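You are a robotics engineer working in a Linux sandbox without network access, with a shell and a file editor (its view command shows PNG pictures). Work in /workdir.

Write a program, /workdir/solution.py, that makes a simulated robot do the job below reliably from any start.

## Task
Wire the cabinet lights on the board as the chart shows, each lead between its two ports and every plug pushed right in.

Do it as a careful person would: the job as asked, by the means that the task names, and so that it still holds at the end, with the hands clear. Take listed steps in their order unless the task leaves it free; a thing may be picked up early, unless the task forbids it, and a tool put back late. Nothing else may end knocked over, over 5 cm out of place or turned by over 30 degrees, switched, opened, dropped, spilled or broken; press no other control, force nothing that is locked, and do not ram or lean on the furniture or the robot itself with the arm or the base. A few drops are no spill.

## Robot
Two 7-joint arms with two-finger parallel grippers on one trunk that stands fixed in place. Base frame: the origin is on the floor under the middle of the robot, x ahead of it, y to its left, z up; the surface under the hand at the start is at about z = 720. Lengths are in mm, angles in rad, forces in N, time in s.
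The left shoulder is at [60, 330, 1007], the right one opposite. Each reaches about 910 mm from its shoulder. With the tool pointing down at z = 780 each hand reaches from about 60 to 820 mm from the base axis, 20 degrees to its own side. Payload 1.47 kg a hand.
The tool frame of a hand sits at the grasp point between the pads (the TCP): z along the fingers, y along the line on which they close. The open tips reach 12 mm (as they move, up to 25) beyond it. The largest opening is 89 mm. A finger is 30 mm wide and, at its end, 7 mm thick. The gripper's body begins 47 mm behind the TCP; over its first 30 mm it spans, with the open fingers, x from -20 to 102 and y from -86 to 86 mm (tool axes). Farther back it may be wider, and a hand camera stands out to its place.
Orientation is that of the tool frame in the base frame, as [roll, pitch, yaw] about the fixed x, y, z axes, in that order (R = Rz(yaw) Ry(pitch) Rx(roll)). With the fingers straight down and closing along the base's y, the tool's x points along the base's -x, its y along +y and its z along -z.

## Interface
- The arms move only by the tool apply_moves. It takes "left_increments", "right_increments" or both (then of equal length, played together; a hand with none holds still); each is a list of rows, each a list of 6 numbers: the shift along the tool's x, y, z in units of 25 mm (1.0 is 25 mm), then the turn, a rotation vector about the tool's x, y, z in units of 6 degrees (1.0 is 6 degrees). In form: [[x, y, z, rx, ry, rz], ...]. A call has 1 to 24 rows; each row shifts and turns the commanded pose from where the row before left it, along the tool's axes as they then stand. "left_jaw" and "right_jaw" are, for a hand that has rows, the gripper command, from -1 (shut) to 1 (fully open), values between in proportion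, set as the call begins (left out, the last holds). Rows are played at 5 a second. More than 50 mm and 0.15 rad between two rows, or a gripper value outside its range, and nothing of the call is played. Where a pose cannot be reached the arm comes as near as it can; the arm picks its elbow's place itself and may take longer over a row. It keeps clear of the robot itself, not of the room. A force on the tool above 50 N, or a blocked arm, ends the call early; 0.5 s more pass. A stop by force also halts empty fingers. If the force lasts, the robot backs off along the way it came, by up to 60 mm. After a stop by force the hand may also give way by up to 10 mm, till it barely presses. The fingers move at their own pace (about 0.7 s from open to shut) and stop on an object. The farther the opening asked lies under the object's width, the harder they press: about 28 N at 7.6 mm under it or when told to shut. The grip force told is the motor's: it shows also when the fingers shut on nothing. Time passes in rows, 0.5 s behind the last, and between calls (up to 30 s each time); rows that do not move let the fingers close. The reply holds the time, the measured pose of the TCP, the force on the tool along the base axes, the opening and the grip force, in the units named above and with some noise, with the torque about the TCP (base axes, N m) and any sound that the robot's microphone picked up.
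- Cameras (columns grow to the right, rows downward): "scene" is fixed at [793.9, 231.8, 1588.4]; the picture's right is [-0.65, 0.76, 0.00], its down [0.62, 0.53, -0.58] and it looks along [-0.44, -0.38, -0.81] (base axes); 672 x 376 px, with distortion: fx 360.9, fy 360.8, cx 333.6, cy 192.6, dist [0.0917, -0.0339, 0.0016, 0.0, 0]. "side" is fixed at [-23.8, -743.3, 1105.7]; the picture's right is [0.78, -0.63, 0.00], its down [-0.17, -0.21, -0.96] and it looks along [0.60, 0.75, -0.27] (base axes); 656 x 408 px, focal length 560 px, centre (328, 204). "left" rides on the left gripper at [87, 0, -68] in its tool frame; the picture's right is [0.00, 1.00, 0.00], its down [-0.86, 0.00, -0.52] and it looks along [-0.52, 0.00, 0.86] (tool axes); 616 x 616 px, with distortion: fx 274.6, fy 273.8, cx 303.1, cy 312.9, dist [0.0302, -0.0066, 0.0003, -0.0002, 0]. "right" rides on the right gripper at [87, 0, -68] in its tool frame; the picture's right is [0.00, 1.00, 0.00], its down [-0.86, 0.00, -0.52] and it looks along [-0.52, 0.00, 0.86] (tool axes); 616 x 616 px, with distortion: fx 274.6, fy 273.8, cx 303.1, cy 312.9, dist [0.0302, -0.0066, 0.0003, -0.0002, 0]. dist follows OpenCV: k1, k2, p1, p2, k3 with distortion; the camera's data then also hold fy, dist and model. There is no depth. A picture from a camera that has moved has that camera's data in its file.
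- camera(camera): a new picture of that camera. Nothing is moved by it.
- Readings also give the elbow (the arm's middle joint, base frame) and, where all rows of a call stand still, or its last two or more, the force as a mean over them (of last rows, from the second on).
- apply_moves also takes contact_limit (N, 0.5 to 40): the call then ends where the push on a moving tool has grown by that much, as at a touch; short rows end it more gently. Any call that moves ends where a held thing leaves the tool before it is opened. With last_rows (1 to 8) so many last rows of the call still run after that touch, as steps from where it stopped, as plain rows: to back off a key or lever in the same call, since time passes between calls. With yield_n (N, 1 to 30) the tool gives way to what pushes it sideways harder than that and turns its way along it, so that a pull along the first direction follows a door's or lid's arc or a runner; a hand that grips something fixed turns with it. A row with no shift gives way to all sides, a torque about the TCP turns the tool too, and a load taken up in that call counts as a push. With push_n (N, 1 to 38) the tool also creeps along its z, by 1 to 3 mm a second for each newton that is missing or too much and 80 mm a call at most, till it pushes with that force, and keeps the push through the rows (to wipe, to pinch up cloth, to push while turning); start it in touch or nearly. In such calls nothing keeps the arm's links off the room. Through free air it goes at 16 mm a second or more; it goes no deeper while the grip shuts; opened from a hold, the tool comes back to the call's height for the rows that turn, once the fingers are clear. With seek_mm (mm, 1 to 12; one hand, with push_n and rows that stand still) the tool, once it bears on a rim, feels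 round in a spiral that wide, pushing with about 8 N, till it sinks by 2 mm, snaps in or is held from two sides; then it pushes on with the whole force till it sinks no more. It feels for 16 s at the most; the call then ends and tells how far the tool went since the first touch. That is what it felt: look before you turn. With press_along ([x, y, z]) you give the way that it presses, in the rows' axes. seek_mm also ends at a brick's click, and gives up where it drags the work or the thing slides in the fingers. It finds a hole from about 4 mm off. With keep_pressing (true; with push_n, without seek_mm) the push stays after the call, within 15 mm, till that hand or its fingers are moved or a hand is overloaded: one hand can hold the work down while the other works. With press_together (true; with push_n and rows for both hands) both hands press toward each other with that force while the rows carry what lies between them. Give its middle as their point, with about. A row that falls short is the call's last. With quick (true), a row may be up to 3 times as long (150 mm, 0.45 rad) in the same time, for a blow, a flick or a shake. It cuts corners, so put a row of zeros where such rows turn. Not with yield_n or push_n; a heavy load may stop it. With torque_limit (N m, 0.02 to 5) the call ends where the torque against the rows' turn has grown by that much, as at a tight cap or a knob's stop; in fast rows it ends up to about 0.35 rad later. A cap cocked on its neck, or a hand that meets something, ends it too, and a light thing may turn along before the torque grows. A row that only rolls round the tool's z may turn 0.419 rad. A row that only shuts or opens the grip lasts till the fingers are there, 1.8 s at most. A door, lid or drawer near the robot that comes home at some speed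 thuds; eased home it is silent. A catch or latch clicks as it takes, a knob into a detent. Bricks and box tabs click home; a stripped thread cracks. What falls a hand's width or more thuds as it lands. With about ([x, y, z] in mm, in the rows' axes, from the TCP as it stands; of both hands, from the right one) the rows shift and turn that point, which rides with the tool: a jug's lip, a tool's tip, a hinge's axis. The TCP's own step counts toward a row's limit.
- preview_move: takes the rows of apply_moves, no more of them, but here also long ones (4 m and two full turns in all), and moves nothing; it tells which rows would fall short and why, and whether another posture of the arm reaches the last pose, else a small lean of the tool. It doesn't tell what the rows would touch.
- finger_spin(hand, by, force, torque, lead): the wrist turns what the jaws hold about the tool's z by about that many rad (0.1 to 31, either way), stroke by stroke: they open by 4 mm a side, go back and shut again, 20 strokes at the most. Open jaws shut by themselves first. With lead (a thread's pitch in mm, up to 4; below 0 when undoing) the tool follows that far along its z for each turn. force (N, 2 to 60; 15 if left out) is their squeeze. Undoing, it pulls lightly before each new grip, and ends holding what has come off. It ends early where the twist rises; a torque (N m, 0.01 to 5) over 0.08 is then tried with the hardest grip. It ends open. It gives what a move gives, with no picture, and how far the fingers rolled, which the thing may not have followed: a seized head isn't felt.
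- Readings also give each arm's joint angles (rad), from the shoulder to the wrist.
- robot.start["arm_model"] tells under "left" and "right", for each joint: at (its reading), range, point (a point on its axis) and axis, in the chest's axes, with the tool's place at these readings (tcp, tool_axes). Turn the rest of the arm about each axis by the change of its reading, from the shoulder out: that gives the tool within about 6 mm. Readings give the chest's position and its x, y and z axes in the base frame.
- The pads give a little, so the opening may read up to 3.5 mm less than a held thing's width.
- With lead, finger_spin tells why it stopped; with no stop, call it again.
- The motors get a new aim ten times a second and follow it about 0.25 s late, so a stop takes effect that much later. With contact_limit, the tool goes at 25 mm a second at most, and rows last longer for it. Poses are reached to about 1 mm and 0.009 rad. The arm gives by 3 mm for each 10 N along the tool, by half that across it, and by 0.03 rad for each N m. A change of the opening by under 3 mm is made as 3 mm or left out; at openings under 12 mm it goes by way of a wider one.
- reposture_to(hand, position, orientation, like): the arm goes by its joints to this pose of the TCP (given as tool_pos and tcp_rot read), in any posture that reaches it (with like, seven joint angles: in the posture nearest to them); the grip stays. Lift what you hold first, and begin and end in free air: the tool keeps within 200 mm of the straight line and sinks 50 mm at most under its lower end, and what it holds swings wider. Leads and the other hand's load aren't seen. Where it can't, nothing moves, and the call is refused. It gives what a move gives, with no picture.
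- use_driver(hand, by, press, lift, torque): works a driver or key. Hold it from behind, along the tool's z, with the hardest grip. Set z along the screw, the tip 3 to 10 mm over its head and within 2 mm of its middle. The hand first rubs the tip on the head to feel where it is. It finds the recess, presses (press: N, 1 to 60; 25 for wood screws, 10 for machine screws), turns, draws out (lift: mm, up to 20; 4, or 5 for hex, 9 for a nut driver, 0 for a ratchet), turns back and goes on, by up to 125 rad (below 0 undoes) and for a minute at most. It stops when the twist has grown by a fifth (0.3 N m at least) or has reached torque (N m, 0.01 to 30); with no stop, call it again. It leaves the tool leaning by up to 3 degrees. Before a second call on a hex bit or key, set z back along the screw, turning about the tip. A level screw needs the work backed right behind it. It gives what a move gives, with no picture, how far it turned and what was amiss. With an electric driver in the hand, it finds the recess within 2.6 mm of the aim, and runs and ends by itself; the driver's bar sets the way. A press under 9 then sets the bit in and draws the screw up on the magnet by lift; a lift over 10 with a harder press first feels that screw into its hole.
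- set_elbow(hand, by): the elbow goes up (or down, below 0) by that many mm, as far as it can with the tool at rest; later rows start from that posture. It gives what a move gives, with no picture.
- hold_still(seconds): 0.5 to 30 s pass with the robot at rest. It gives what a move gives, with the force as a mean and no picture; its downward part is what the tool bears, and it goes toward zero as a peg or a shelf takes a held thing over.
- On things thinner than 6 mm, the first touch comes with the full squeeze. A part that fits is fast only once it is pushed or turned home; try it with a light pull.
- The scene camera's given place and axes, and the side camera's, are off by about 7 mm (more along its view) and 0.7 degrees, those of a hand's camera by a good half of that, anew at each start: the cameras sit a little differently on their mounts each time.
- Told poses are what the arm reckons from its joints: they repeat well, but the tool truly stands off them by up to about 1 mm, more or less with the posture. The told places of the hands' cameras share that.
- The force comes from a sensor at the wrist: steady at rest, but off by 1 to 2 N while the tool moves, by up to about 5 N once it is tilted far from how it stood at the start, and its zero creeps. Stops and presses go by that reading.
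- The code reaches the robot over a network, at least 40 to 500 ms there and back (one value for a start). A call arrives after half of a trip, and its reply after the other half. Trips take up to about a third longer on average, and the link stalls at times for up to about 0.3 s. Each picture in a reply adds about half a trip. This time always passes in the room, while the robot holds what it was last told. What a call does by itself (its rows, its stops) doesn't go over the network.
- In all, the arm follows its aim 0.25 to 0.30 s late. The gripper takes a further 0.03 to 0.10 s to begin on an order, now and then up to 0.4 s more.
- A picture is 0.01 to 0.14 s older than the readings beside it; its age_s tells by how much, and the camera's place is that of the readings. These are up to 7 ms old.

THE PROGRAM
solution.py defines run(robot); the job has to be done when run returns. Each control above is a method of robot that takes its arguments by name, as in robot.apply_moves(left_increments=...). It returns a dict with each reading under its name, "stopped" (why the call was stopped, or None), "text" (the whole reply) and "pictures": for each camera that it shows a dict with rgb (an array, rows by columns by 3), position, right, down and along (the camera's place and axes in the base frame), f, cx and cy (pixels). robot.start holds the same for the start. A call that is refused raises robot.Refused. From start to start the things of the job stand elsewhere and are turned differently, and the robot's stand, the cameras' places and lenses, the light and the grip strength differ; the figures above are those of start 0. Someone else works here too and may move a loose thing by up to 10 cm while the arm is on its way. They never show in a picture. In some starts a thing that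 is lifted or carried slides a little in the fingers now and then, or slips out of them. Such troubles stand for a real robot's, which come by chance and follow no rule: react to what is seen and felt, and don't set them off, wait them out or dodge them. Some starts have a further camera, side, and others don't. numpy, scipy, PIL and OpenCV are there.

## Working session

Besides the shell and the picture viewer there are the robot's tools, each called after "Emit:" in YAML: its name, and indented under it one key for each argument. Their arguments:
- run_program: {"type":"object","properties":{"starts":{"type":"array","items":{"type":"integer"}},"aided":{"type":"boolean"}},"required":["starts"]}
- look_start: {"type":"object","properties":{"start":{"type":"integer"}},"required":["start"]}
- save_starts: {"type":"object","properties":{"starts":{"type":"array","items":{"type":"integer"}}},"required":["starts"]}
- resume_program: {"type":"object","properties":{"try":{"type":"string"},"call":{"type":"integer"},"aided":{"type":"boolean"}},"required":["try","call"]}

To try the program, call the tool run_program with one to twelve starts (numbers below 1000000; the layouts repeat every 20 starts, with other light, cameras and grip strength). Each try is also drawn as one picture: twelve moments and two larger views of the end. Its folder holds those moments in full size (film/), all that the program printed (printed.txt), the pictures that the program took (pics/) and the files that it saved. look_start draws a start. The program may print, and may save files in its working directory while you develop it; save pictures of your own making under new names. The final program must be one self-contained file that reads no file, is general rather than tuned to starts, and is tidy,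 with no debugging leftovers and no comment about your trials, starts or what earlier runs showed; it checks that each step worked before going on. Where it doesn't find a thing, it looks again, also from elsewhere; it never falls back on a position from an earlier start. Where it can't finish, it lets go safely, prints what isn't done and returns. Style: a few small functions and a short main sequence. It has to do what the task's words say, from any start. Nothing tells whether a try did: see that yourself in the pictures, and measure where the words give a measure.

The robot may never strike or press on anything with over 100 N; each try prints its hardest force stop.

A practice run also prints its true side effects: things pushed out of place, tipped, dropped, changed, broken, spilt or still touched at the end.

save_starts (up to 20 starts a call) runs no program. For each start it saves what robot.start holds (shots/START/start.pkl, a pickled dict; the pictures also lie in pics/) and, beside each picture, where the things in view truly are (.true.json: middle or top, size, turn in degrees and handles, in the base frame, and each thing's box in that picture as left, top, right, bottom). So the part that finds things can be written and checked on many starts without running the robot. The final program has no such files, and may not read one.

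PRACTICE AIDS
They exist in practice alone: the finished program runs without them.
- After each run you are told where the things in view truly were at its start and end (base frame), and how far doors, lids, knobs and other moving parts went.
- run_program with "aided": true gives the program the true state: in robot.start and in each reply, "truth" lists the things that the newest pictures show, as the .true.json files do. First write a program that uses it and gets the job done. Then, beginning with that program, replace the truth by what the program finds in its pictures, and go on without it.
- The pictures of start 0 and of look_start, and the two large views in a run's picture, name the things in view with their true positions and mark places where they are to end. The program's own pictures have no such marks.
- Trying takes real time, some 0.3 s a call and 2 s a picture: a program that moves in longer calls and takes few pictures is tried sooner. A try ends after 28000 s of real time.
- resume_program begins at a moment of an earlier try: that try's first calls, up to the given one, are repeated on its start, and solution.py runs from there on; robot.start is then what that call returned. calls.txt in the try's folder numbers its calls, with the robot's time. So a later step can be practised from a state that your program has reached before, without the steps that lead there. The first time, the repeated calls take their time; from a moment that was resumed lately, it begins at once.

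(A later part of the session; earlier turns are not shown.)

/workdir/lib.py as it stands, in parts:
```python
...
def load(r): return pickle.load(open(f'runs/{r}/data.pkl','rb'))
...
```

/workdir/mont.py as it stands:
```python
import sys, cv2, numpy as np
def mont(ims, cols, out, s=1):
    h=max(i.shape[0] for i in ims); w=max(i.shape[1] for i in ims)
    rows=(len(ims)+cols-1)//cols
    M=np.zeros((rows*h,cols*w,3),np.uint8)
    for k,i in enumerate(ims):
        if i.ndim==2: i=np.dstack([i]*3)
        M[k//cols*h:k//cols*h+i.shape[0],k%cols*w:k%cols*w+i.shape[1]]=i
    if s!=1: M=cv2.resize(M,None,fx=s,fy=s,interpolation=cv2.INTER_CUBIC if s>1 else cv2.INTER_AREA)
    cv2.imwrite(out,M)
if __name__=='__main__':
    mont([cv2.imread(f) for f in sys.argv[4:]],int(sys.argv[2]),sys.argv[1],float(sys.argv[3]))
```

```bash
cd /workdir && cat src/motion.py
```

```text
class Trouble(Exception):
    """A step did not work as it should."""


def rows_between(start, goal, step, swing):
    """Increments that lead straight from one pose (position, axes) to another."""
    shift, spin = goal[0] - start[0], Rotation.from_matrix(start[1].T @ goal[1]).as_rotvec()
    count = int(np.ceil(max(np.linalg.norm(shift) / step, np.linalg.norm(spin) / swing, 1)))
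    turned = [start[1] @ Rotation.from_rotvec(spin * k / count).as_matrix() for k in range(count)]
    return [[*(shift @ axes / count / 25), *(np.degrees(spin) / count / 6)] for axes in turned]


class Arm:
    """Its errors are the seven joints' offsets, then the camera's shift and turn in the tool."""

    def __init__(self, robot, side):
        self.robot, self.side, self.sign = robot, side, 1 if side == "left" else -1
        self.shoulder, self.errors = np.array([60, 330 * self.sign, 1007]), np.zeros(13)
        self.read(robot.start)

    def read(self, reply):
        self.told, angles, self.force, self.gap, self.joints = (
            np.array(reply[f"{self.side}_{name}"], float)
            for name in ("tool_pos", "tcp_rot", "wrist_force", "finger_gap", "joint angles"))
        shift, spin = np.split(self.errors[:7] @ self.joint_effects(self.told), 2)
        self.position = self.told + shift
        self.axes = (Rotation.from_rotvec(spin) * Rotation.from_euler("xyz", angles)).as_matrix()
        return reply

    def joint_effects(self, point):
        """How a point on the hand shifts and turns for a small turn of each joint."""
        start = self.robot.start
        model, chest = start["arm_model"][self.side], np.array(start["chest axes"])
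        pivots, axes = start["chest position"] + model["point"] @ chest, model["axis"] @ chest
        for k, change in enumerate(self.joints - model["at"]):
            spin = Rotation.from_rotvec(axes[k] * change)
            pivots[k:], axes[k:] = pivots[k] + spin.apply(pivots[k:] - pivots[k]), spin.apply(axes[k:])
        return np.hstack([np.cross(axes, point - pivots), axes])

    def play(self, rows, gap=None, **options):
        options[self.side + "_increments"] = np.array(rows, float).tolist()
        if gap is not None:
            options[self.side + "_jaw"] = gap / 44.4 - 1
        return self.read(self.robot.apply_moves(**options))

    def move(self, position, axes=None, gap=None, step=35):
        """Through free air; a stop or a lasting shortfall is trouble."""
        goal = position, self.axes if axes is None else axes
        for _ in range(3):
            rows = rows_between((self.position, self.axes), goal, step, 0.13)
            stopped = self.play(rows[:24], gap)["stopped"]
            if stopped or len(rows) <= 24 and np.linalg.norm(self.position - position) < 4.5:
                break
        if stopped or np.linalg.norm(self.position - position) > 6:
            raise Trouble(stopped or f"the {self.side} hand fell short")

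    def feel(self, position):
        """Slowly, till the place is reached or something is touched."""
        rows = rows_between((self.position, self.axes), (position, self.axes), 4, 0.13)
        self.play(rows[:24], contact_limit=5)

    def nudge(self, shift, step=3):
        """Shifts the aim, not the measured pose, so that a force can be built up."""
        return self.play(rows_between((np.zeros(3), self.axes), (shift, self.axes), step, 0.13))

    def bear(self, force):
        """Nudges till the tool feels this force; tells whether it does."""
        for _ in range(12):
            excess = self.force - force
            if np.linalg.norm(excess) < 4:
                return True
            if self.nudge(np.clip(excess * GIVE, -7, 7))["stopped"]:
                break
        return False

    def set_gap(self, gap):
        self.play([[0] * 6], gap)

    def holds_plug(self):
        return 9 < self.gap < 15

    def can_follow(self, poses):
        path = [(self.position, self.axes), *poses]
        rows = [row for leg in zip(path, path[1:]) for row in rows_between(*leg, 400, 0.8)]
        reply = self.robot.preview_move(**{self.side + "_increments": np.array(rows).tolist()})
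        return "fall short" not in reply["text"]

    def look(self):
        self.read(self.robot.hold_still(seconds=0.5))
        return View(self.robot.camera(camera=self.side)["pictures"][self.side], self)


class Bench:
    """The two arms, where the board stands, and the ports of the steps that are done."""

    def __init__(self, robot):
        self.arms, self.board, self.done = [Arm(robot, "left"), Arm(robot, "right")], None, set()

    def missing(self):
        return [(colour, port) for colour, port in STEPS if port and port not in self.done]

    def other(self, arm):
        return self.arms[arm is self.arms[0]]

    def pose(self, point, yaw=0, pitch=0, roll=0):
        return self.board.at(point), self.board.axes @ turn(yaw, pitch, roll) @ DOWN

    def holes(self, views, reach):
        found = [(view, port, find_hole(view, self.board, port, reach)) for view in views for _, port in self.missing()]
        return [hole for hole in found if hole[2] is not None]


def go_home(bench, arm):
    """Up and back to where the hand overlooks its half of the board, with the elbow out."""
    position, axes = bench.pose([-40, 230 * arm.sign, 950], 10 * arm.sign, 10)
    if arm.position[2] < 860 and arm.nudge([0, 0, 880 - arm.position[2]], step=25)["stopped"]:
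        raise Trouble(f"the {arm.side} hand could not rise")
    if np.linalg.norm(arm.told - position) > 10:
        angles = Rotation.from_matrix(axes).as_euler("xyz")
        arm.read(arm.robot.reposture_to(hand=arm.side, position=position.tolist(),
                                        orientation=angles.tolist(), like=ELBOW_OUT))


def survey(bench, arm):
    """Views of the ports from many places and tilts."""
    views = [arm.look()]
    for (yaw, pitch, roll), y in SURVEY:
        pose = bench.pose([35, y * arm.sign, 840], yaw * arm.sign, pitch, roll * arm.sign)
        if arm.can_follow([pose]):
            arm.move(*pose, gap=OPEN)
            views.append(arm.look())
    go_home(bench, arm)
    return views


def calibrate(bench):
    """Finds the board's frame, and the errors of the arms and their cameras, from the ports' holes."""
    bench.board = find_board([arm.look() for arm in bench.arms])
    if bench.board is None:
        raise Trouble("the board is not in sight")
    for arm in bench.arms:
        go_home(bench, arm)
    surveys = [survey(bench, arm) for arm in bench.arms]

    def misses(values):
        bench.board = Frame(*values[:4])
        for arm, views, errors in zip(bench.arms, surveys, values[4:].reshape(2, -1)):
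            arm.errors = errors * ERROR_SIZES
            for view in views:
                view.correct(arm.errors)
        return [hole_misses(bench.board, seen) for seen in holes]

    values = np.r_[bench.board.origin, bench.board.yaw, np.zeros(2 * len(ERROR_SIZES))]
    for reach, loss in ((18, "soft_l1"), (10, "cauchy"), (4, "cauchy")):
        holes = [bench.holes(views, reach) for views in surveys]
        values = least_squares(lambda v: np.concatenate([v[2:3], v[4:], *misses(v)]), values,
                               loss=loss, x_scale="jac").x
        left_over = misses(values)
    if any(len(miss) < 50 or np.percentile(abs(miss), 80) > 0.8 for miss in left_over):
        raise Trouble("the ports' holes do not fit together")


def hole_misses(board, holes):
    return np.ravel([view.project(board.at([FACE, PORTS[port], PORT_Z])) - pixel for view, port, pixel in holes])


def track_board(bench, views, reach=10):
    """Follows the board by the free holes in these views."""
    holes, old = bench.holes(views, reach), bench.board

    def misfit(values):
        return np.r_[values[2] - old.yaw, hole_misses(Frame(*values[:2], old.origin[2], values[2]), holes)]

    x, y, yaw = least_squares(misfit, [*old.origin[:2], old.yaw], loss="soft_l1").x
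    bench.board = Frame(x, y, old.origin[2], yaw)


def overview(bench):
    """Both hands' views of the whole board. Follows the board, and notes ports that are empty again."""
    for arm in bench.arms:
        go_home(bench, arm)
    views = [arm.look() for arm in bench.arms]
    rough, ends = find_board(views), [[0, -END, 0], [0, END, 0]]
    if rough is None:
        raise Trouble("the board is not in sight")
    if abs(rough.at(ends) - bench.board.at(ends)).max() > 12:
        bench.board = Frame(*rough.origin[:2], bench.board.origin[2], rough.yaw)
        track_board(bench, views, 15)
    for port in bench.done & set(PORTS):
        if any(find_hole(view, bench.board, port, 4) is not None for view in views):
            print(f"{port} is empty again")
            bench.done.remove(port)
    return views


def lying_plugs(bench, views, colour):
    """The loose plugs of a colour, each from the view that shows it best."""
    fits = [fit for view in views for fit in find_plugs(view, bench.board, colour, bench.done & set(PORTS))]
    fits.sort(key=lambda fit: -fit[1])
    plugs = []
    for plug, agreement in fits:
        if agreement > max(0.8, fits[0][1] - 0.12) and all(apart(plug, other, -14) > 11 for other in plugs):
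            plugs.append(plug)
    return plugs[:sum(loose == colour for loose, _ in bench.missing())]


def apart(plug, other, along):
    return np.linalg.norm(plug.at([along, 0, 0]) - other.at([along, 0, 0]))


def choose_plug(bench, views, colour):
    """The rightmost loose plug of a colour; if none shows from afar, the board is searched from nearer."""
    plugs = lying_plugs(bench, views, colour)
    for y in (-250, -150, -50, 50, 150, 250):
        if plugs:
            break
        arm = bench.arms[y < 0]
        arm.move(*bench.pose([10, y, 880], pitch=10), gap=88)
        plugs = lying_plugs(bench, [arm.look()], colour)
        go_home(bench, arm)
    if not plugs:
        raise Trouble(f"no loose {colour} plug is in sight")
    return min(plugs, key=lambda plug: bench.board.local(plug.origin)[1])


class Grip:
    """How a hand holds a plug: by the body, from above, with the fingers pitched forward."""

    def __init__(self, arm, pitch, roll):
        self.arm, self.roll, self.axes = arm, roll, turn(pitch=pitch) @ DOWN
        tips = np.array([-18.5, 0, WOOD_Z + 1.2 + 15 * np.sin(np.radians(pitch)) - LYING_Z])
        self.offset = tips - FINGER * self.axes[:, 2]

    def pose(self, plug, shift=(0, 0, 0), rolled=False):
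        axes = plug.axes @ turn(roll=self.roll * rolled)
        return plug.at(shift) + axes @ self.offset, axes @ self.axes


def plan_grip(bench, plug, goal):
    """The hand and its tilt that take a plug to its goal with the least stretch."""
    def path(grip):
        return [grip.pose(plug, [0, 0, HOVER]), grip.pose(plug), grip.pose(plug, [0, 0, HOVER]),
                grip.pose(goal, [-30, 0, 30], True), grip.pose(goal, [15, 0, 0], True)]

    def cost(grip):
        reaches = [np.linalg.norm(p - 247 * axes[:, 2] - grip.arm.shoulder) for p, axes in path(grip)]
        tilt = np.degrees(np.arcsin(grip.axes[0, 2])) + abs(grip.roll) / 2
        return max(0, max(reaches) - 690) + tilt + reaches[-1] / 8 - grip.arm.sign * (plug.yaw - goal.yaw) / 4

    rolls = (0, 12, 24) if goal.origin[2] > LYING_Z + 10 else (0,)
    grips = [Grip(arm, pitch, -arm.sign * roll) for arm, pitch, roll in product(bench.arms, (7, 15), rolls)]
    for grip in sorted(grips, key=cost):
        if grip.arm.can_follow(path(grip)):
            return grip
    raise Trouble("neither hand can carry the plug there")


def line_up(bench, plug, goal, colour):
    """Brings a hand over the plug, following it if it has been moved. Returns the grip and the plug."""
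    for _ in range(4):
        grip, aimed = plan_grip(bench, plug, goal), plug
        go_home(bench, bench.other(grip.arm))
        grip.arm.move(*grip.pose(plug, [0, 0, HOVER]), gap=OPEN)
        view = grip.arm.look()
        track_board(bench, [view])
        plug = min(lying_plugs(bench, [view], colour), key=lambda seen: apart(seen, aimed, -14), default=None)
        if plug is None or apart(plug, aimed, -14) > 25:
            break
        if max(apart(plug, aimed, 0), apart(plug, aimed, -30)) < 7:
            return grip, plug
    raise Trouble(f"the {colour} plug is no longer where it was")


def pick_up(grip, plug):
    arm = grip.arm
    arm.move(*grip.pose(plug, [0, 0, 14]), step=20)
    arm.feel(grip.pose(plug)[0])
    arm.set_gap(0)
    offset = plug.local(arm.position) * [1, 0, 1]
    if not arm.holds_plug() or offset[2] > grip.offset[2] + 3:
        arm.set_gap(OPEN)
        raise Trouble("the plug was not gripped well")
    grip.offset = offset
    arm.move(*grip.pose(plug, [0, 0, CARRY_Z - LYING_Z]), step=20)


def lay_down(grip, spot):
    grip.arm.move(*grip.pose(spot, [0, 0, CARRY_Z - LYING_Z]), step=20)
    grip.arm.move(*grip.pose(spot, [0, 0, 12]), step=20)
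    grip.arm.feel(grip.pose(spot)[0])
    grip.arm.set_gap(OPEN)


def hold_board(bench, arm, port, views):
    """Presses on bare wood near the board's edge and pulls against the push to come."""
    woods = [(view, tint_maps(view, bench.board)["wood"]) for view in views]

    def merit(y):
        patch = bench.board.at(grid(np.arange(-141, -105, 2), y + np.arange(-20, 21, 2), WOOD_Z))
        bare = max(view.sample(wood, patch).mean() for view, wood in woods)
        return bare - abs(y - PORTS[port] - 190 * arm.sign) / 5000

    y = max(PORTS[port] + arm.sign * np.arange(140, 280, 10), key=merit)
    reach = np.linalg.norm((bench.board.at([-125, y, 0]) - arm.shoulder)[:2])
    axes = bench.pose([0, 0, 0], pitch=np.interp(reach, [400, 650], [-12, 5]))[1]
    touching = bench.board.at([-121, y, WOOD_Z + 15 * abs(axes[2, 0])]) - FINGER * axes[:, 2]
    arm.move(touching + [0, 0, 80], axes, gap=0, step=45)
    arm.move(touching + [0, 0, 4], axes, step=20)
    return arm.force.copy()


def push_home(bench, grip, socket):
    """Pushes straight, giving way to side forces, till the plug snaps in; tells whether it did."""
    arm, idle, snapped = grip.arm, grip.arm.force.copy(), False
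    for _ in range(25):
        back, side, up = (arm.force - idle) @ socket.axes
        short = socket.local(grip.pose(socket, rolled=True)[0] - arm.position + socket.origin)[0]
        if -back > (14 if short > 7 else 42) or short < -7:
            break
        reply = arm.nudge(socket.axes @ [3 if back > -8 else 2, side * GIVE[1], up * GIVE[2] + 0.4 * (back < -1.5)])
        snapped = "snap" in reply["text"]
        if snapped or reply["stopped"]:
            break
    arm.bear(idle)
    return snapped


def plug_in(bench, grip, port, views):
    arm, holder = grip.arm, bench.other(grip.arm)

    def socket():
        return Frame(*bench.board.at([FACE, PORTS[port], PORT_Z]), bench.board.yaw)

    arm.move(*grip.pose(socket(), [-32, 0, CARRY_Z - PORT_Z], True), step=20)
    arm.move(*grip.pose(socket(), [-20, 0, 0], True), step=15)
    idle = hold_board(bench, holder, port, views)
    try:
        if not holder.bear(idle + bench.board.axes @ HOLD):
            raise Trouble("the board could not be held")
        track_board(bench, [arm.look()])
        arm.move(*grip.pose(socket(), [-11, 0, 0], True))
        if not arm.holds_plug() or not push_home(bench, grip, socket()):
            arm.nudge(socket().axes @ [-30, 0, 0])
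            raise Trouble(f"the plug did not snap into {port}")
        arm.set_gap(OPEN)
    finally:
        holder.nudge(bench.board.axes @ [14, 0, 24])


def carry(bench, colour, port):
    """Takes the next loose plug of a colour to its port, or aside if the port is None."""
    views = overview(bench)
    plug = choose_plug(bench, views, colour)
    point = ASIDE if port is None else [FACE, PORTS[port], PORT_Z]
    goal = Frame(*bench.board.at(point), bench.board.yaw)
    grip, plug = line_up(bench, plug, goal, colour)
    try:
        pick_up(grip, plug)
        if port is None:
            lay_down(grip, goal)
        else:
            plug_in(bench, grip, port, views)
        bench.done.add(port)
    except Trouble:
        if grip.arm.holds_plug():
            grip.arm.move(np.r_[grip.arm.position[:2], CARRY_Z + grip.offset[2]], step=20)
            lay_down(grip, plug)
        raise
    finally:
        if grip.arm.gap < OPEN - 3:
            grip.arm.set_gap(OPEN)


def persist(robot, step, *arguments, tries=4):
    for _ in range(tries):
        try:
            step(*arguments)
            return True
        except (Trouble, robot.Refused) as trouble:
            print(f"{step.__name__}: {trouble}")
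    return False


def run(robot):
    bench = Bench(robot)
    if persist(robot, calibrate, bench):
        for _ in range(2):
            for colour, port in STEPS:
                if port not in bench.done:
                    persist(robot, carry, bench, colour, port)
            persist(robot, overview, bench)
    missing = [f"{colour} in {port}" for colour, port in bench.missing()]
    print("Not done: " + ", ".join(missing) if missing else "All leads are plugged in.")
```

```bash
cd /workdir && cat src/dev.py build.sh brief.py summ.py seg.sh; ls; ls runs
```

```text
# ---- practice logging ----
import pickle, time, traceback
np.set_printoptions(precision=1, suppress=True, linewidth=220)
LOG = open('log.txt', 'w'); DATA = []; STATE = {}
def log(*a): print(*a, file=LOG, flush=True)
def extra(r): return [l[:260] for l in r['text'].split('\n') if l and not l.startswith(('left_', 'right_', 'chest', 'clock', 'stops so far')) and 'joints allow' not in l]
def plugs_txt(T, b): return ' '.join(f"{t['name'][:3]}({p[0]:.0f},{p[1]:.0f},{p[2]:.0f};{t['yaw']+90-b.yaw:.0f},{t['tilt']})" for t in T if 'plug' in t['name'] for p in [b.local(np.array(t['centre']))])
class Spy:
    def __init__(s, r): s.r, s.start, s.Refused, s.n = r, r.start, r.Refused, 0
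    def __getattr__(s, name):
        def call(**kw):
            r = getattr(s.r, name)(**kw); s.n += 1
            side = kw.get('hand') or kw.get('camera') or ('left' if 'left_increments' in kw else 'right')
            b = STATE['bench'].board or Frame(0, 0, 0, 0)
            if name == 'camera':
                arm = STATE['bench'].arms[side == 'right']; T = r.get('truth', [])
                tb = [t for t in T if t['name'] == 'lighting board']
                log(f'#{s.n} shot {len(DATA)} {side[0]}', 'board', b.origin, round(b.yaw, 2), [(t['centre'][:2], t['yaw'] + 90) for t in tb], plugs_txt(T, b))
                DATA.append(dict(side=side, tag=STATE.get('tag', ''), r={k: v for k, v in STATE['still'].items() if k not in ('pictures', 'text', 'truth')}, start={k: v for k, v in s.start.items() if k not in ('pictures', 'text', 'truth')}, m=arm.errors.copy(), pic=r['pictures'][side], T=T, board=(*b.origin[:2], b.yaw), bz=b.origin[2], seated=STATE['bench'].done & set(PORTS)))
            elif name == 'preview_move': log(f'#{s.n} preview', side[0], extra(r))
            elif name == 'hold_still': STATE['still'] = r
            else:
                log(f"#{s.n} {r['clock']:.0f}s {name[:3]} {side[0]}", b.local(np.array(r[side + '_tool_pos'])), 'F', np.array(r[side + '_wrist_force']), 'g', r[side + '_finger_gap'], np.array(r[side + '_joint angles']), np.array(r[side + '_elbow']).astype(int), *extra(r))
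            return r
        return call
def spy(name, show=lambda r: ''):
    f = globals()[name]
    def g(*a, **k):
        STATE['tag'] = name
        log('>>', name, *[x for x in a if isinstance(x, str)])
        try: r = f(*a, **k)
        except Exception as e: log('!!', name, repr(e)[:200]); raise
        if show(r) != '': log('<<', name, show(r))
        return r
    g.__name__ = name; globals()[name] = g
def fr(p): b = STATE['bench'].board; return f'{b.local(p.origin)} {p.yaw - b.yaw:.0f}'
for n in 'carry pick_up lay_down hold_board plug_in overview'.split(): spy(n)
spy('calibrate', lambda r: [a.errors * np.repeat([1000, 1, 1000], [7, 3, 3]) for a in STATE['bench'].arms])
spy('push_home', str); spy('choose_plug', fr); spy('line_up', lambda r: fr(r[1]))
spy('track_board', lambda r: f"{STATE['bench'].board.origin} {STATE['bench'].board.yaw:.2f}")
spy('plan_grip', lambda g: f'{g.arm.side} pitch {np.degrees(np.arcsin(g.axes[0, 2])):.0f} roll {g.roll}')
_Bench = Bench
def Bench(robot): STATE['bench'] = _Bench(robot); return STATE['bench']
_run = run
def run(robot):
    try: _run(Spy(robot))
    except Exception: log(traceback.format_exc()); print(traceback.format_exc()[-600:])
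    finally: pickle.dump(DATA, open('data.pkl', 'wb'))
#!/bin/bash
cd /workdir; if [ "$1" = final ]; then cat src/vision.py src/motion.py > solution.py; else cat src/vision.py src/motion.py src/dev.py $1 > solution.py; fi; python -c "import ast;ast.parse(open('solution.py').read())"; wc -l solution.py
import sys,re,numpy as np
for R in sys.argv[1:]:
    L=open(R+'/log.txt').read().split('\n'); out=[]; F=None; P=[]; el=[]
    for l in L:
        if l.startswith('<< calibrate'): e=np.array(re.findall(r'-?\d+\.\d*',l),float).reshape(2,13); out.append(f'dq {abs(e[:,:6]).max(1)} cam {abs(e[:,7:10]).max(1)}')
        elif l.startswith('>> carry'): step=l[9:]
        elif l.startswith('>> push_home'): F=[]
        elif l.startswith('<< push_home'):
            if F: F=np.array(F); P.append(f"{-F[:,0].min():.0f}/{abs(F[:,1]).max():.0f}/{abs(F[:,2]).max():.0f}"+('' if 'True' in l else '!'))
            F=None
        elif l.startswith('!!') and not l.startswith('!! carry'): out.append(l[:120])
        elif l.startswith('#') and ' F [' in l:
            if F is not None: F.append([float(x) for x in re.search(r' F \[(.*?)\]',l).group(1).split()])
            m=re.search(r'\[ *(-?\d+) +(-?\d+) +(\d+)\]',l)
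            if m:
                el.append([int(x) for x in m.groups()]); ex=l[m.end():].strip()
                if ex and ex!='heard: snap' and not ex.startswith('the arm'): out.append('{'+l.split()[0]+' '+ex[:70]+'}')
        elif l.startswith('Traceback') or 'Error' in l: out.append(l)
    el=np.array(el); print(R[5:],*P,'| elbow',el[:,0].min(),abs(el[:,1]).max(),el[:,2].min(),'\n   ',*out)
import sys,re,numpy as np
for R in sys.argv[1:]:
    L=open(R+'/log.txt').read().split('\n'); print('==',R)
    line='';F=[];mode=''; el=[]
    for l in L:
        if l.startswith('>> carry'):
            if line: print(line)
            line=l[9:]+':'
        elif l.startswith('<< line_up'): line+=' at '+re.sub(r'\s+',' ',l[11:]).replace(' 738.3','').replace('[ ','[')
        elif l.startswith('<< plan_grip'): line+=' '+l[13].upper()+'/'.join(re.findall(r'-?\d+',l))
        elif l.startswith('>> push_home'): mode='push';F=[]
        elif l.startswith('<< push_home'):
            mode=''; line+=f" push {'ok' if 'True' in l else 'FAIL'} Fx{min(f[0] for f in F):.0f} Fy{max((f[1] for f in F),key=abs):.0f} Fz{max((f[2] for f in F),key=abs):.0f}" if F else ' push none'
        elif l.startswith('!!') and not l.startswith('!! carry'): line+=' '+l[:110]
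        elif l.startswith('#') and ' F [' in l:
            f=[float(x) for x in re.search(r' F \[(.*?)\]',l).group(1).split()]
            if mode: F.append(f)
            m=re.search(r'\[ *(-?\d+) +(-?\d+) +(\d+)\]',l)
            if m: el.append([int(x) for x in m.groups()])
            ex=l[l.rfind(']',0,m.end() if m else None)+1:].strip()
            if ex and ex!='heard: snap' and not ex.startswith('the arm'): line+=' {'+l.split()[0]+' '+ex[:90]+'}'
        elif l.startswith('Traceback') or 'Error' in l: line+=' '+l
    print(line)
    if el: el=np.array(el); print('elbow x',el[:,0].min(),'|y|',abs(el[:,1]).max(),'z',el[:,2].min())
#!/bin/bash
# seg.sh RUN "start pattern" occurrence nlines
awk -v p="$2" -v k="$3" -v n="$4" 'index($0,p)==1{c++} c>=k&&m<n{print;m++}' runs/$1/log.txt | sed -E 's/ board \[.*\)\] / /; s/  +/ /g; s/\[ /[/g' | grep -v "^>> \(track\|plan\|overview\|line_up\|choose\)\|<< track\| preview " | cut -c1-${W:-150}
brief.py
build.sh
core1.py
ds
ev.py
geo.py
lib.py
lib0.py
mkds.py
mont.py
pics
prof.py
runs
seg.sh
shots
show.py
sol_012_dev.py
solution.py
src
src_009
src_012
start0
summ.py
t1.py
t10.py
t11.py
t12.py
t13.py
t13b.py
t14.py
t15.py
t16.py
t17.py
t18.py
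t19.py
t2.py
t20.py
t21.py
t22.py
t23.py
t24.py
t25.py
t26.py
t3.py
t4.py
t5.py
t6.py
t7.py
t8.py
t9.py
v
002_start0
003_start0
003_start10
003_start11
003_start2
003_start6
003_start7
004_start0
005_start0
006_start0
006_start1
006_start10
007_start0
008_start0
009_start21
009_start26
009_start30
009_start31
010_start21
010_start30
010_start46
010_start51
010_start56
011_start21
011_start30
012_start21
012_start30
012_start42
012_start43
012_start44
012_start45
013_start107
013_start108
013_start109
013_start112
013_start113
013_start114
013_start115
013_start117
013_start118
013_start119
013_start126
013_start131
```

```bash
cd /workdir && ls runs/013_start131 runs/013_start131/film; cat t24.py t13.py lib.py ev.py
```

```text
runs/013_start131:
calls.txt
data.pkl
film
film.png
log.txt
pics
printed.txt
solution.py

runs/013_start131/film:
00_0s.png
01_35s.png
02_70s.png
03_103s.png
04_153s.png
05_214s.png
06_295s.png
07_407s.png
08_558s.png
09_651s.png
10_763s.png
11_889s.png
from lib import *
from mont import mont
ims=[load(r)[int(i)]['pic']['rgb'][...,::-1] for r,i in (a.split(':') for a in sys.argv[1:])]
mont(ims,min(len(ims),3),'v/a.png')
from lib import *
from mont import mont
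ims=[]; col=sys.argv[1]
for a in sys.argv[2:]:
    r,i=a.split(':'); d=(pickle.load(open('ds/a.pkl','rb')) if r=='a' else load(r))[int(i)]
    v=mk(d); b=dboard(d)
    tm=tint_maps(v,b)[col]; im=v.rgb[...,::-1].copy()
    F=find_plugs(v,b,col,d.get('seated',{}))
    for f,s in F: cv2.polylines(im,[v.project(f.at([[0,0,0],[-46,0,0]])).astype(np.int32)],False,(255,0,255),1)
    ims+=[x[130:430,130:490] for x in (im,(tm*255).astype(np.uint8))]
    print(a,[(b.local(f.origin).round().tolist()[:2],round(f.yaw-b.yaw),round(float(s),2)) for f,s in F])
mont(ims,4,'v/a.png')
import pickle,sys,time,types
exec(open('src/vision.py').read()); exec(open('src/motion.py').read())
np.set_printoptions(precision=1,suppress=True,linewidth=200)
def load(r): return pickle.load(open(f'runs/{r}/data.pkl','rb'))
def mk(d,errors=None):
    if 'r' not in d:
        return View(d['pic'],types.SimpleNamespace(axes=d['R'],position=d['p'],gap=d['gap'],errors=np.r_[np.zeros(7),d['m']],joint_effects=lambda p:np.zeros((7,6))))
    a=Arm(types.SimpleNamespace(start=d['start']),d['side']); a.errors=d['m'] if errors is None else errors; a.read(d['r'])
    v=View(d['pic'],a); v.arm=a; return v
def tboard(d):
    tb=[t for t in d['T'] if t['name']=='lighting board']
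    return Frame(*tb[0]['centre'][:2],0,tb[0]['yaw']+90) if tb else None
def dboard(d): return Frame(d['board'][0],d['board'][1],d.get('bz',0),d['board'][2])
"""ev.py colours runs... : plug detector against truth"""
import os; os.environ['OMP_NUM_THREADS']=os.environ['OPENBLAS_NUM_THREADS']='1'
from lib import *
cv2.setNumThreads(1)
from multiprocessing import Pool
cols=list(TINTS)[1:] if sys.argv[1]=='all' else sys.argv[1].split(',')
J=[]
for r in sys.argv[2:]:
    D=pickle.load(open('ds/a.pkl','rb')) if r=='a' else load(r)
    J+=[(r,i,d) for i,d in enumerate(D) if d['T'] and d['tag'] not in('held','before','pushed','pulled','calibrate','hold_board','plug_in') and not(r=='009_start21' and d['side']=='left')]
def one(k):
    r,i,d=J[k]; res=[]
    v=mk(d); b=dboard(d); tb=tboard(d)
    if tb and np.hypot(*(tb.origin-b.origin)[:2])>4: b=tb
    for col in cols:
        T=[t for t in d['T'] if t['name']==col+' plug']
        seated=[p for p in PORTS for t in T if np.linalg.norm(b.local(np.array(t['centre']))-[60,PORTS[p],777])<12]
        F=find_plugs(v,b,col,seated); used=set()
        for t in [t for t in T if t['centre'][2]<745]:
            c=np.array(t['centre']); uv=v.project(c)
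            m=[(k,f,s) for k,(f,s) in enumerate(F) if np.linalg.norm(f.at([-15,0,0])-c)<8]
            if m:
                k,f,s=max(m,key=lambda q:q[2]); used|={q[0] for q in m}
                res.append((f'{r}:{i}',col,'hit',s,*f.local(c)[:2],(f.yaw-t['yaw']-90+180)%360-180,np.linalg.norm(c-v.eye),*uv,d['tag']))
            elif well_seen(v,b,Frame(*c,0)) and uv.min()>60 and uv[0]<556 and uv[1]<330: res.append((f'{r}:{i}',col,'miss',0,0,0,0,np.linalg.norm(c-v.eye),*uv,d['tag']))
        for k,(f,s) in enumerate(F):
            if k not in used: res.append((f'{r}:{i}',col,'false',s,*b.local(f.origin)[:2],f.yaw,0,*v.project(f.origin),d['tag']))
    return res
t0=time.time(); res=sum(Pool().map(one,range(len(J)),4),[]); print(len(J),'views',round(time.time()-t0),'s')
for col in cols:
    H=np.array([r[3:7] for r in res if r[1]==col and r[2]=='hit'])
    print(col,len(H),'score%',np.percentile(H[:,0]*100,[0,5,50]),'u',np.percentile(H[:,1],[0,5,50,95,100]),'v',np.percentile(H[:,2],[0,50,100]),'yaw',np.percentile(H[:,3],[0,5,50,95,100]))
bad=[r for r in res if r[2]=='miss' or r[2]=='false' and r[3]>.75 or r[2]=='hit' and (r[3]<.8 or abs(r[6])>10 or abs(r[4]+15)>4)]
print(len(bad),{k:sum(r[2]==k for r in bad) for k in('miss','false','hit')})
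for r in bad[:int(os.environ.get('N',16))]: print(*[round(x,2 if j==3 else None) if isinstance(x,float) else x for j,x in enumerate(r)])
```

View /workdir/start0/pics/000_scene.png

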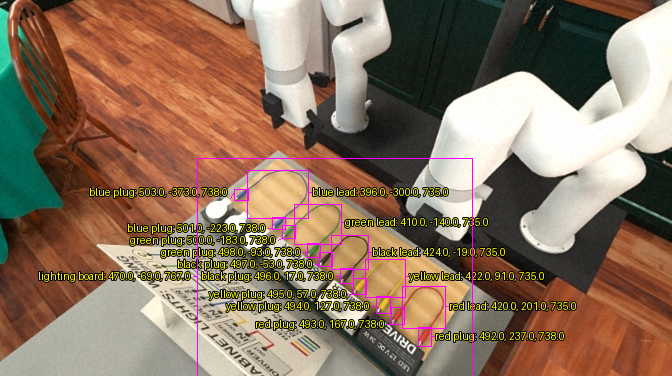

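View /workdir/runs/013_start131/film.png

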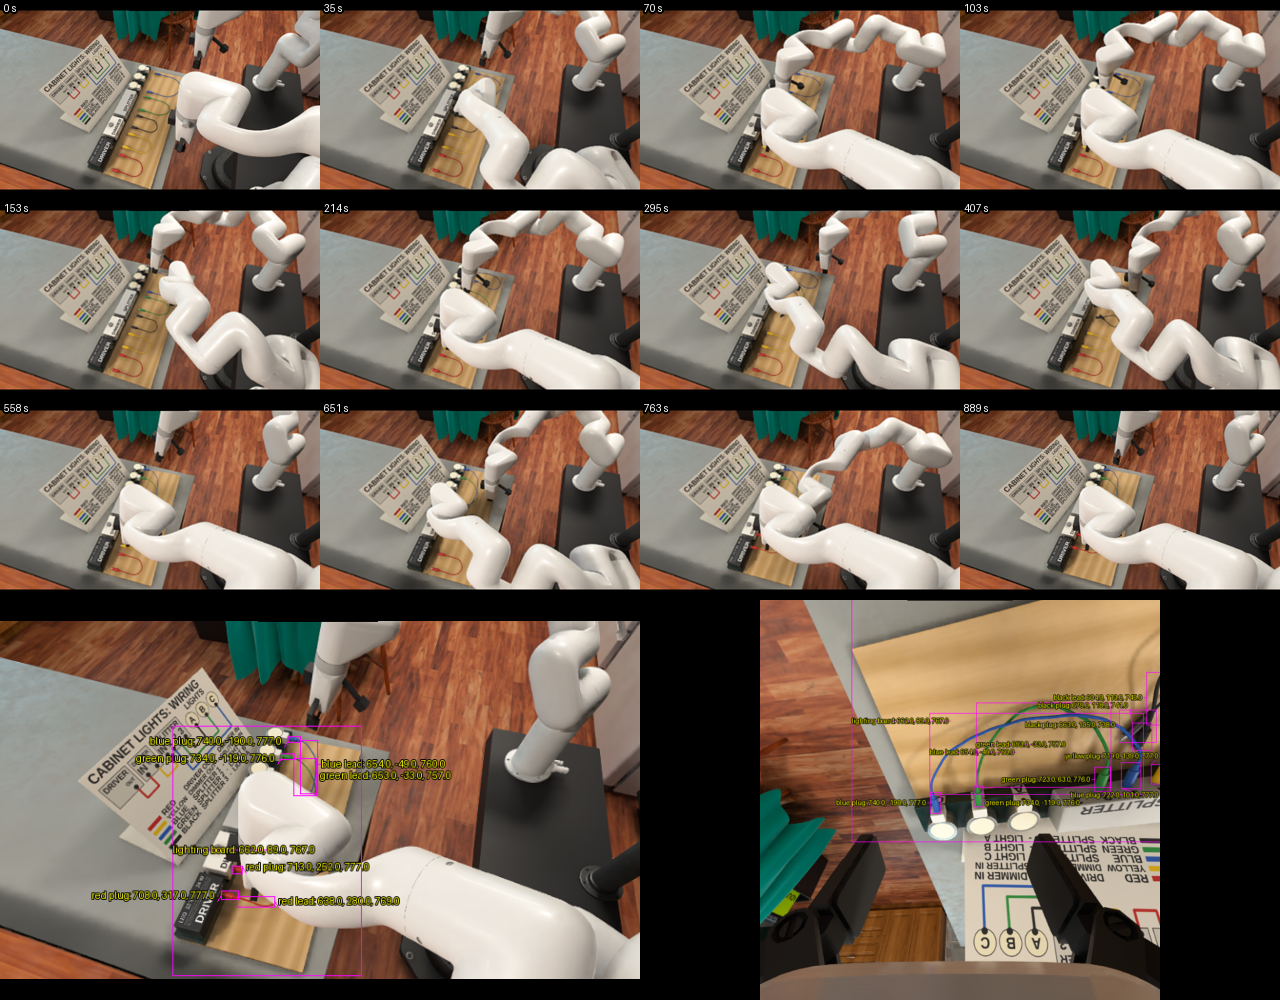

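```bash
cd /workdir && python summ.py runs/013_start131 runs/013_start126 | cut -c1-330
```

```text
== runs/013_start131
blue LIGHT C: R7/0 at [41.2 -305.1] -0 push ok Fx-22 Fy-3 Fz-6
blue: R7/0 at [41.6 -154.4] 0
green LIGHT B: R7/0 at [41.6 -115.] 1 push ok Fx-14 Fy-3 Fz-5
black LIGHT A: L7/-24 at [40.7 15.] 1 push FAIL Fx-15 Fy-5 Fz-3 !! plug_in Trouble('the plug did not snap into LIGHT A') {#276 stopped in row 3 (left hand): the force on the tool changed by as much as was asked; the c}
black LIGHT A: L7/-24 !! line_up Trouble('the black plug is no longer where it was')
black LIGHT A: L7/-24 !! line_up Trouble('the black plug is no longer where it was')
black LIGHT A: L7/-24 !! line_up Trouble('the black plug is no longer where it was')
black SPLITTER 3: !! plan_grip Trouble('neither hand can carry the plug there') !! line_up Trouble('neither hand can carry the plug there')
black SPLITTER 3: !! plan_grip Trouble('neither hand can carry the plug there') !! line_up Trouble('neither hand can carry the plug there')
black SPLITTER 3: !! plan_grip Trouble('neither hand can carry the plug there') !! line_up Trouble('neither hand can carry the plug there')
black SPLITTER 3: !! plan_grip Trouble('neither hand can carry the plug there') !! line_up Trouble('neither hand can carry the plug there')
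green SPLITTER 2: L7/0 at [40.9 -22.2] 33 push ok Fx-12 Fy-3 Fz-4
blue SPLITTER 1: R15/24 at [35.1 -250.9] -19 push FAIL Fx-35 Fy8 Fz-6 !! plug_in Trouble('the plug did not snap into SPLITTER 1')
blue SPLITTER 1: R15/24 at [16.5 -247.3] -28 push ok Fx-19 Fy-6 Fz-4
yellow SPLITTER IN: L7/0 at [41.7 125.] 0 push ok Fx-11 Fy-2 Fz2
yellow DIMMER OUT: L7/0 !! line_up Trouble('the yellow plug is no longer where it was')
yellow DIMMER OUT: L7/0 at [41.2 197.] 43 push ok Fx-16 Fy-3 Fz-6
red DIMMER IN: L7/0 at [41.8 234.8] 0 push ok Fx-10 Fy-2 Fz-5
red DRIVER OUT: L7/0 at [41.2 307.1] 42 push ok Fx-16 Fy-3 Fz-6
black LIGHT A: !! plan_grip Trouble('neither hand can carry the plug there') !! line_up Trouble('neither hand can carry the plug there')
black LIGHT A: !! plan_grip Trouble('neither hand can carry the plug there') !! line_up Trouble('neither hand can carry the plug there')
black LIGHT A: !! plan_grip Trouble('neither hand can carry the plug there') !! line_up Trouble('neither hand can carry the plug there')
black LIGHT A: !! plan_grip Trouble('neither hand can carry the plug there') !! line_up Trouble('neither hand can carry the plug there')
black SPLITTER 3: !! plan_grip Trouble('neither hand can carry the plug there') !! line_up Trouble('neither hand can carry the plug there')
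black SPLITTER 3: !! plan_grip Trouble('neither hand can carry the plug there') !! line_up Trouble('neither hand can carry the plug there')
black SPLITTER 3: !! plan_grip Trouble('neither hand can carry the plug there') !! line_up Trouble('neither hand can carry the plug there')
black SPLITTER 3: !! plan_grip Trouble('neither hand can carry the plug there') !! line_up Trouble('neither hand can carry the plug there')
elbow x 163 |y| 559 z 1027
== runs/013_start126
blue LIGHT C: R7/0 at [41.1 -305.1] -0 push ok Fx-14 Fy2 Fz-6
blue: R7/0 at [41.7 -154.2] 0
green LIGHT B: R7/0 at [41.6 -114.8] 0 push ok Fx-11 Fy2 Fz-4
black LIGHT A: R7/0 at [41.3 15.] 0 push ok Fx-9 Fy2 Fz-2
black SPLITTER 3: L7/-12 at [10.9 22.8] 58 push ok Fx-10 Fy4 Fz-3
green SPLITTER 2: L7/0 at [41.2 -22.2] 33 push ok Fx-19 Fy4 Fz-4
blue SPLITTER 1: R7/24 at [34.5 -251.2] -15 push ok Fx-21 Fy6 Fz-6
yellow SPLITTER IN: L7/0 at [41.6 125.] 0 push ok Fx-16 Fy3 Fz-6
yellow DIMMER OUT: L7/0 !! line_up Trouble('the yellow plug is no longer where it was')
yellow DIMMER OUT: L7/0 !! line_up Trouble('the yellow plug is no longer where it was')
yellow DIMMER OUT: L7/0 !! line_up Trouble('the yellow plug is no longer where it was')
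yellow DIMMER OUT: L7/0 !! line_up Trouble('the yellow plug is no longer where it was')
red DIMMER IN: L7/0 at [41.4 235.1] 0 push ok Fx-18 Fy3 Fz-6
red DRIVER OUT: L7/0 at [40.9 307.4] 42 push ok Fx-15 Fy2 Fz-6
yellow DIMMER OUT: L7/0 at [42.8 197.3] 41 {#580 stopped in row 3 (left hand): the force on the tool changed by as much as was asked; the c} !! pick_up Trouble('the plug was not gripped well')
yellow DIMMER OUT: L7/0 at [42.1 197.4] 43 {#594 stopped in row 3 (left hand): the force on the tool changed by as much as was asked; the c} !! pick_up Trouble('the plug was not gripped well')
yellow DIMMER OUT: L7/0 at [42.7 195.9] 42 {#608 stopped in row 4 (left hand): the force on the tool changed by as much as was asked; the c} !! pick_up Trouble('the plug was not gripped well')
yellow DIMMER OUT: L7/0 !! line_up Trouble('the yellow plug is no longer where it was')
elbow x 170 |y| 540 z 1074
```

```bash
cd /workdir && cat t26.py; cat > t27.py <<'E'
from lib import *
import glob,re
for R in sorted(glob.glob('runs/01[23]_*')):
    D=load(R[5:]); g=[(d['side'][0],d['r'][d['side']+'_gripper_force'],d['r'][d['side']+'_finger_gap']) for d in D if d['tag'] in('hold_board','plug_in')]
    print(R[5:],'grip',{s:round(np.mean([x[1] for x in g if x[0]==s]),1) for s in 'lr'},'gap',round(np.mean([x[2] for x in g]),1))
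E
python t27.py
```

```text
from lib import *
import glob,re
P=[]
for R in sorted(sum([glob.glob(g) for g in sys.argv[1:]],[])):
    L=open(R+'/log.txt').read().split('\n'); F=None
    for l in L:
        if l.startswith('<< plan_grip'): g=l[13:]
        if l.startswith('>> plug_in'): port=l[11:]
        if l.startswith('>> push_home'): F=[]; snap=False
        elif l.startswith('<< push_home'):
            if F: P.append((R[5:],port,g,np.array(F),'True' in l))
            F=None
        elif F is not None and ' F [' in l and not snap:
            a,b=re.findall(r'\[(.*?)\]',l)[:2]; F.append([float(x) for x in (a+' '+b).split()]); snap='snap' in l
im=np.full((700,1500,3),255,np.uint8)
for k in range(0,40,5): cv2.line(im,(0,680-k*18),(1500,680-k*18),(200,)*3); cv2.putText(im,str(k),(0,680-k*18),0,.4,0)
S=[]
for n,(r,port,g,F,ok) in enumerate(P):
    pitch=int(re.findall(r'-?\d+',g)[0]); x=F[:,0]-(56.5-24.4*np.sin(np.radians(pitch))); f=-F[:,3]
    S.append((f[:-1].max(),x[-1],x[-2],np.hypot(F[:,4],F[:,5])[:-1][f[:-1].argmax()],x[f[:-1].argmax()],len(f),port,g))
    if n%3==0 or not ok:
        o=500*min(2,int(f[:-1].max()//7.5-1) if f[:-1].max()>7.5 else 0)
        cv2.polylines(im,[np.c_[o+300+x*25,680-f*18].astype(np.int32)],False,(0,0,255) if not ok else tuple(np.random.randint(0,200,3).tolist()),1,cv2.LINE_AA)
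for o in(300,800,1300): cv2.line(im,(o,0),(o,700),(0,0,0))
cv2.imwrite('v/a.png',im)
A=np.array([s[:6] for s in S])
for lo,hi in((0,11),(11,14),(14,17),(17,20),(20,40)):
    m=(A[:,0]>=lo)&(A[:,0]<hi)
    if m.any(): print(lo,m.sum(),'x snap',np.percentile(A[m,1],[0,50,100]),'x at peak',np.percentile(A[m,4],[0,50,100]),'side',np.percentile(A[m,3],[0,50,100]),'steps',np.median(A[m,5]))
for p in PORTS: print(p,np.percentile([s[0] for s in S if s[6]==p],[0,50,100]),end='; ')
012_start21 grip {'l': np.float64(27.9), 'r': np.float64(27.8)} gap 12.4
012_start30 grip {'l': np.float64(27.9), 'r': np.float64(27.9)} gap 12.2
012_start42 grip {'l': np.float64(27.7), 'r': np.float64(27.6)} gap 12.3
012_start43 grip {'l': np.float64(28.0), 'r': np.float64(27.8)} gap 12.4
012_start44 grip {'l': np.float64(27.9), 'r': np.float64(28.0)} gap 12.4
012_start45 grip {'l': np.float64(28.1), 'r': np.float64(27.9)} gap 12.4
013_start107 grip {'l': np.float64(27.9), 'r': np.float64(27.8)} gap 12.3
013_start108 grip {'l': np.float64(28.0), 'r': np.float64(28.0)} gap 12.2
013_start109 grip {'l': np.float64(27.9), 'r': np.float64(27.7)} gap 12.5
013_start112 grip {'l': np.float64(28.0), 'r': np.float64(28.0)} gap 12.3
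013_start113 grip {'l': np.float64(27.9), 'r': np.float64(27.8)} gap 12.3
013_start114 grip {'l': np.float64(27.9), 'r': np.float64(27.9)} gap 12.6
013_start115 grip {'l': np.float64(28.1), 'r': np.float64(27.9)} gap 12.4
013_start117 grip {'l': np.float64(27.8), 'r': np.float64(28.0)} gap 12.4
013_start118 grip {'l': np.float64(27.8), 'r': np.float64(27.8)} gap 12.4
013_start119 grip {'l': np.float64(28.0), 'r': np.float64(28.1)} gap 12.4
013_start126 grip {'l': np.float64(28.0), 'r': np.float64(27.9)} gap 12.5
013_start131 grip {'l': np.float64(27.8), 'r': np.float64(28.1)} gap 12.3
```

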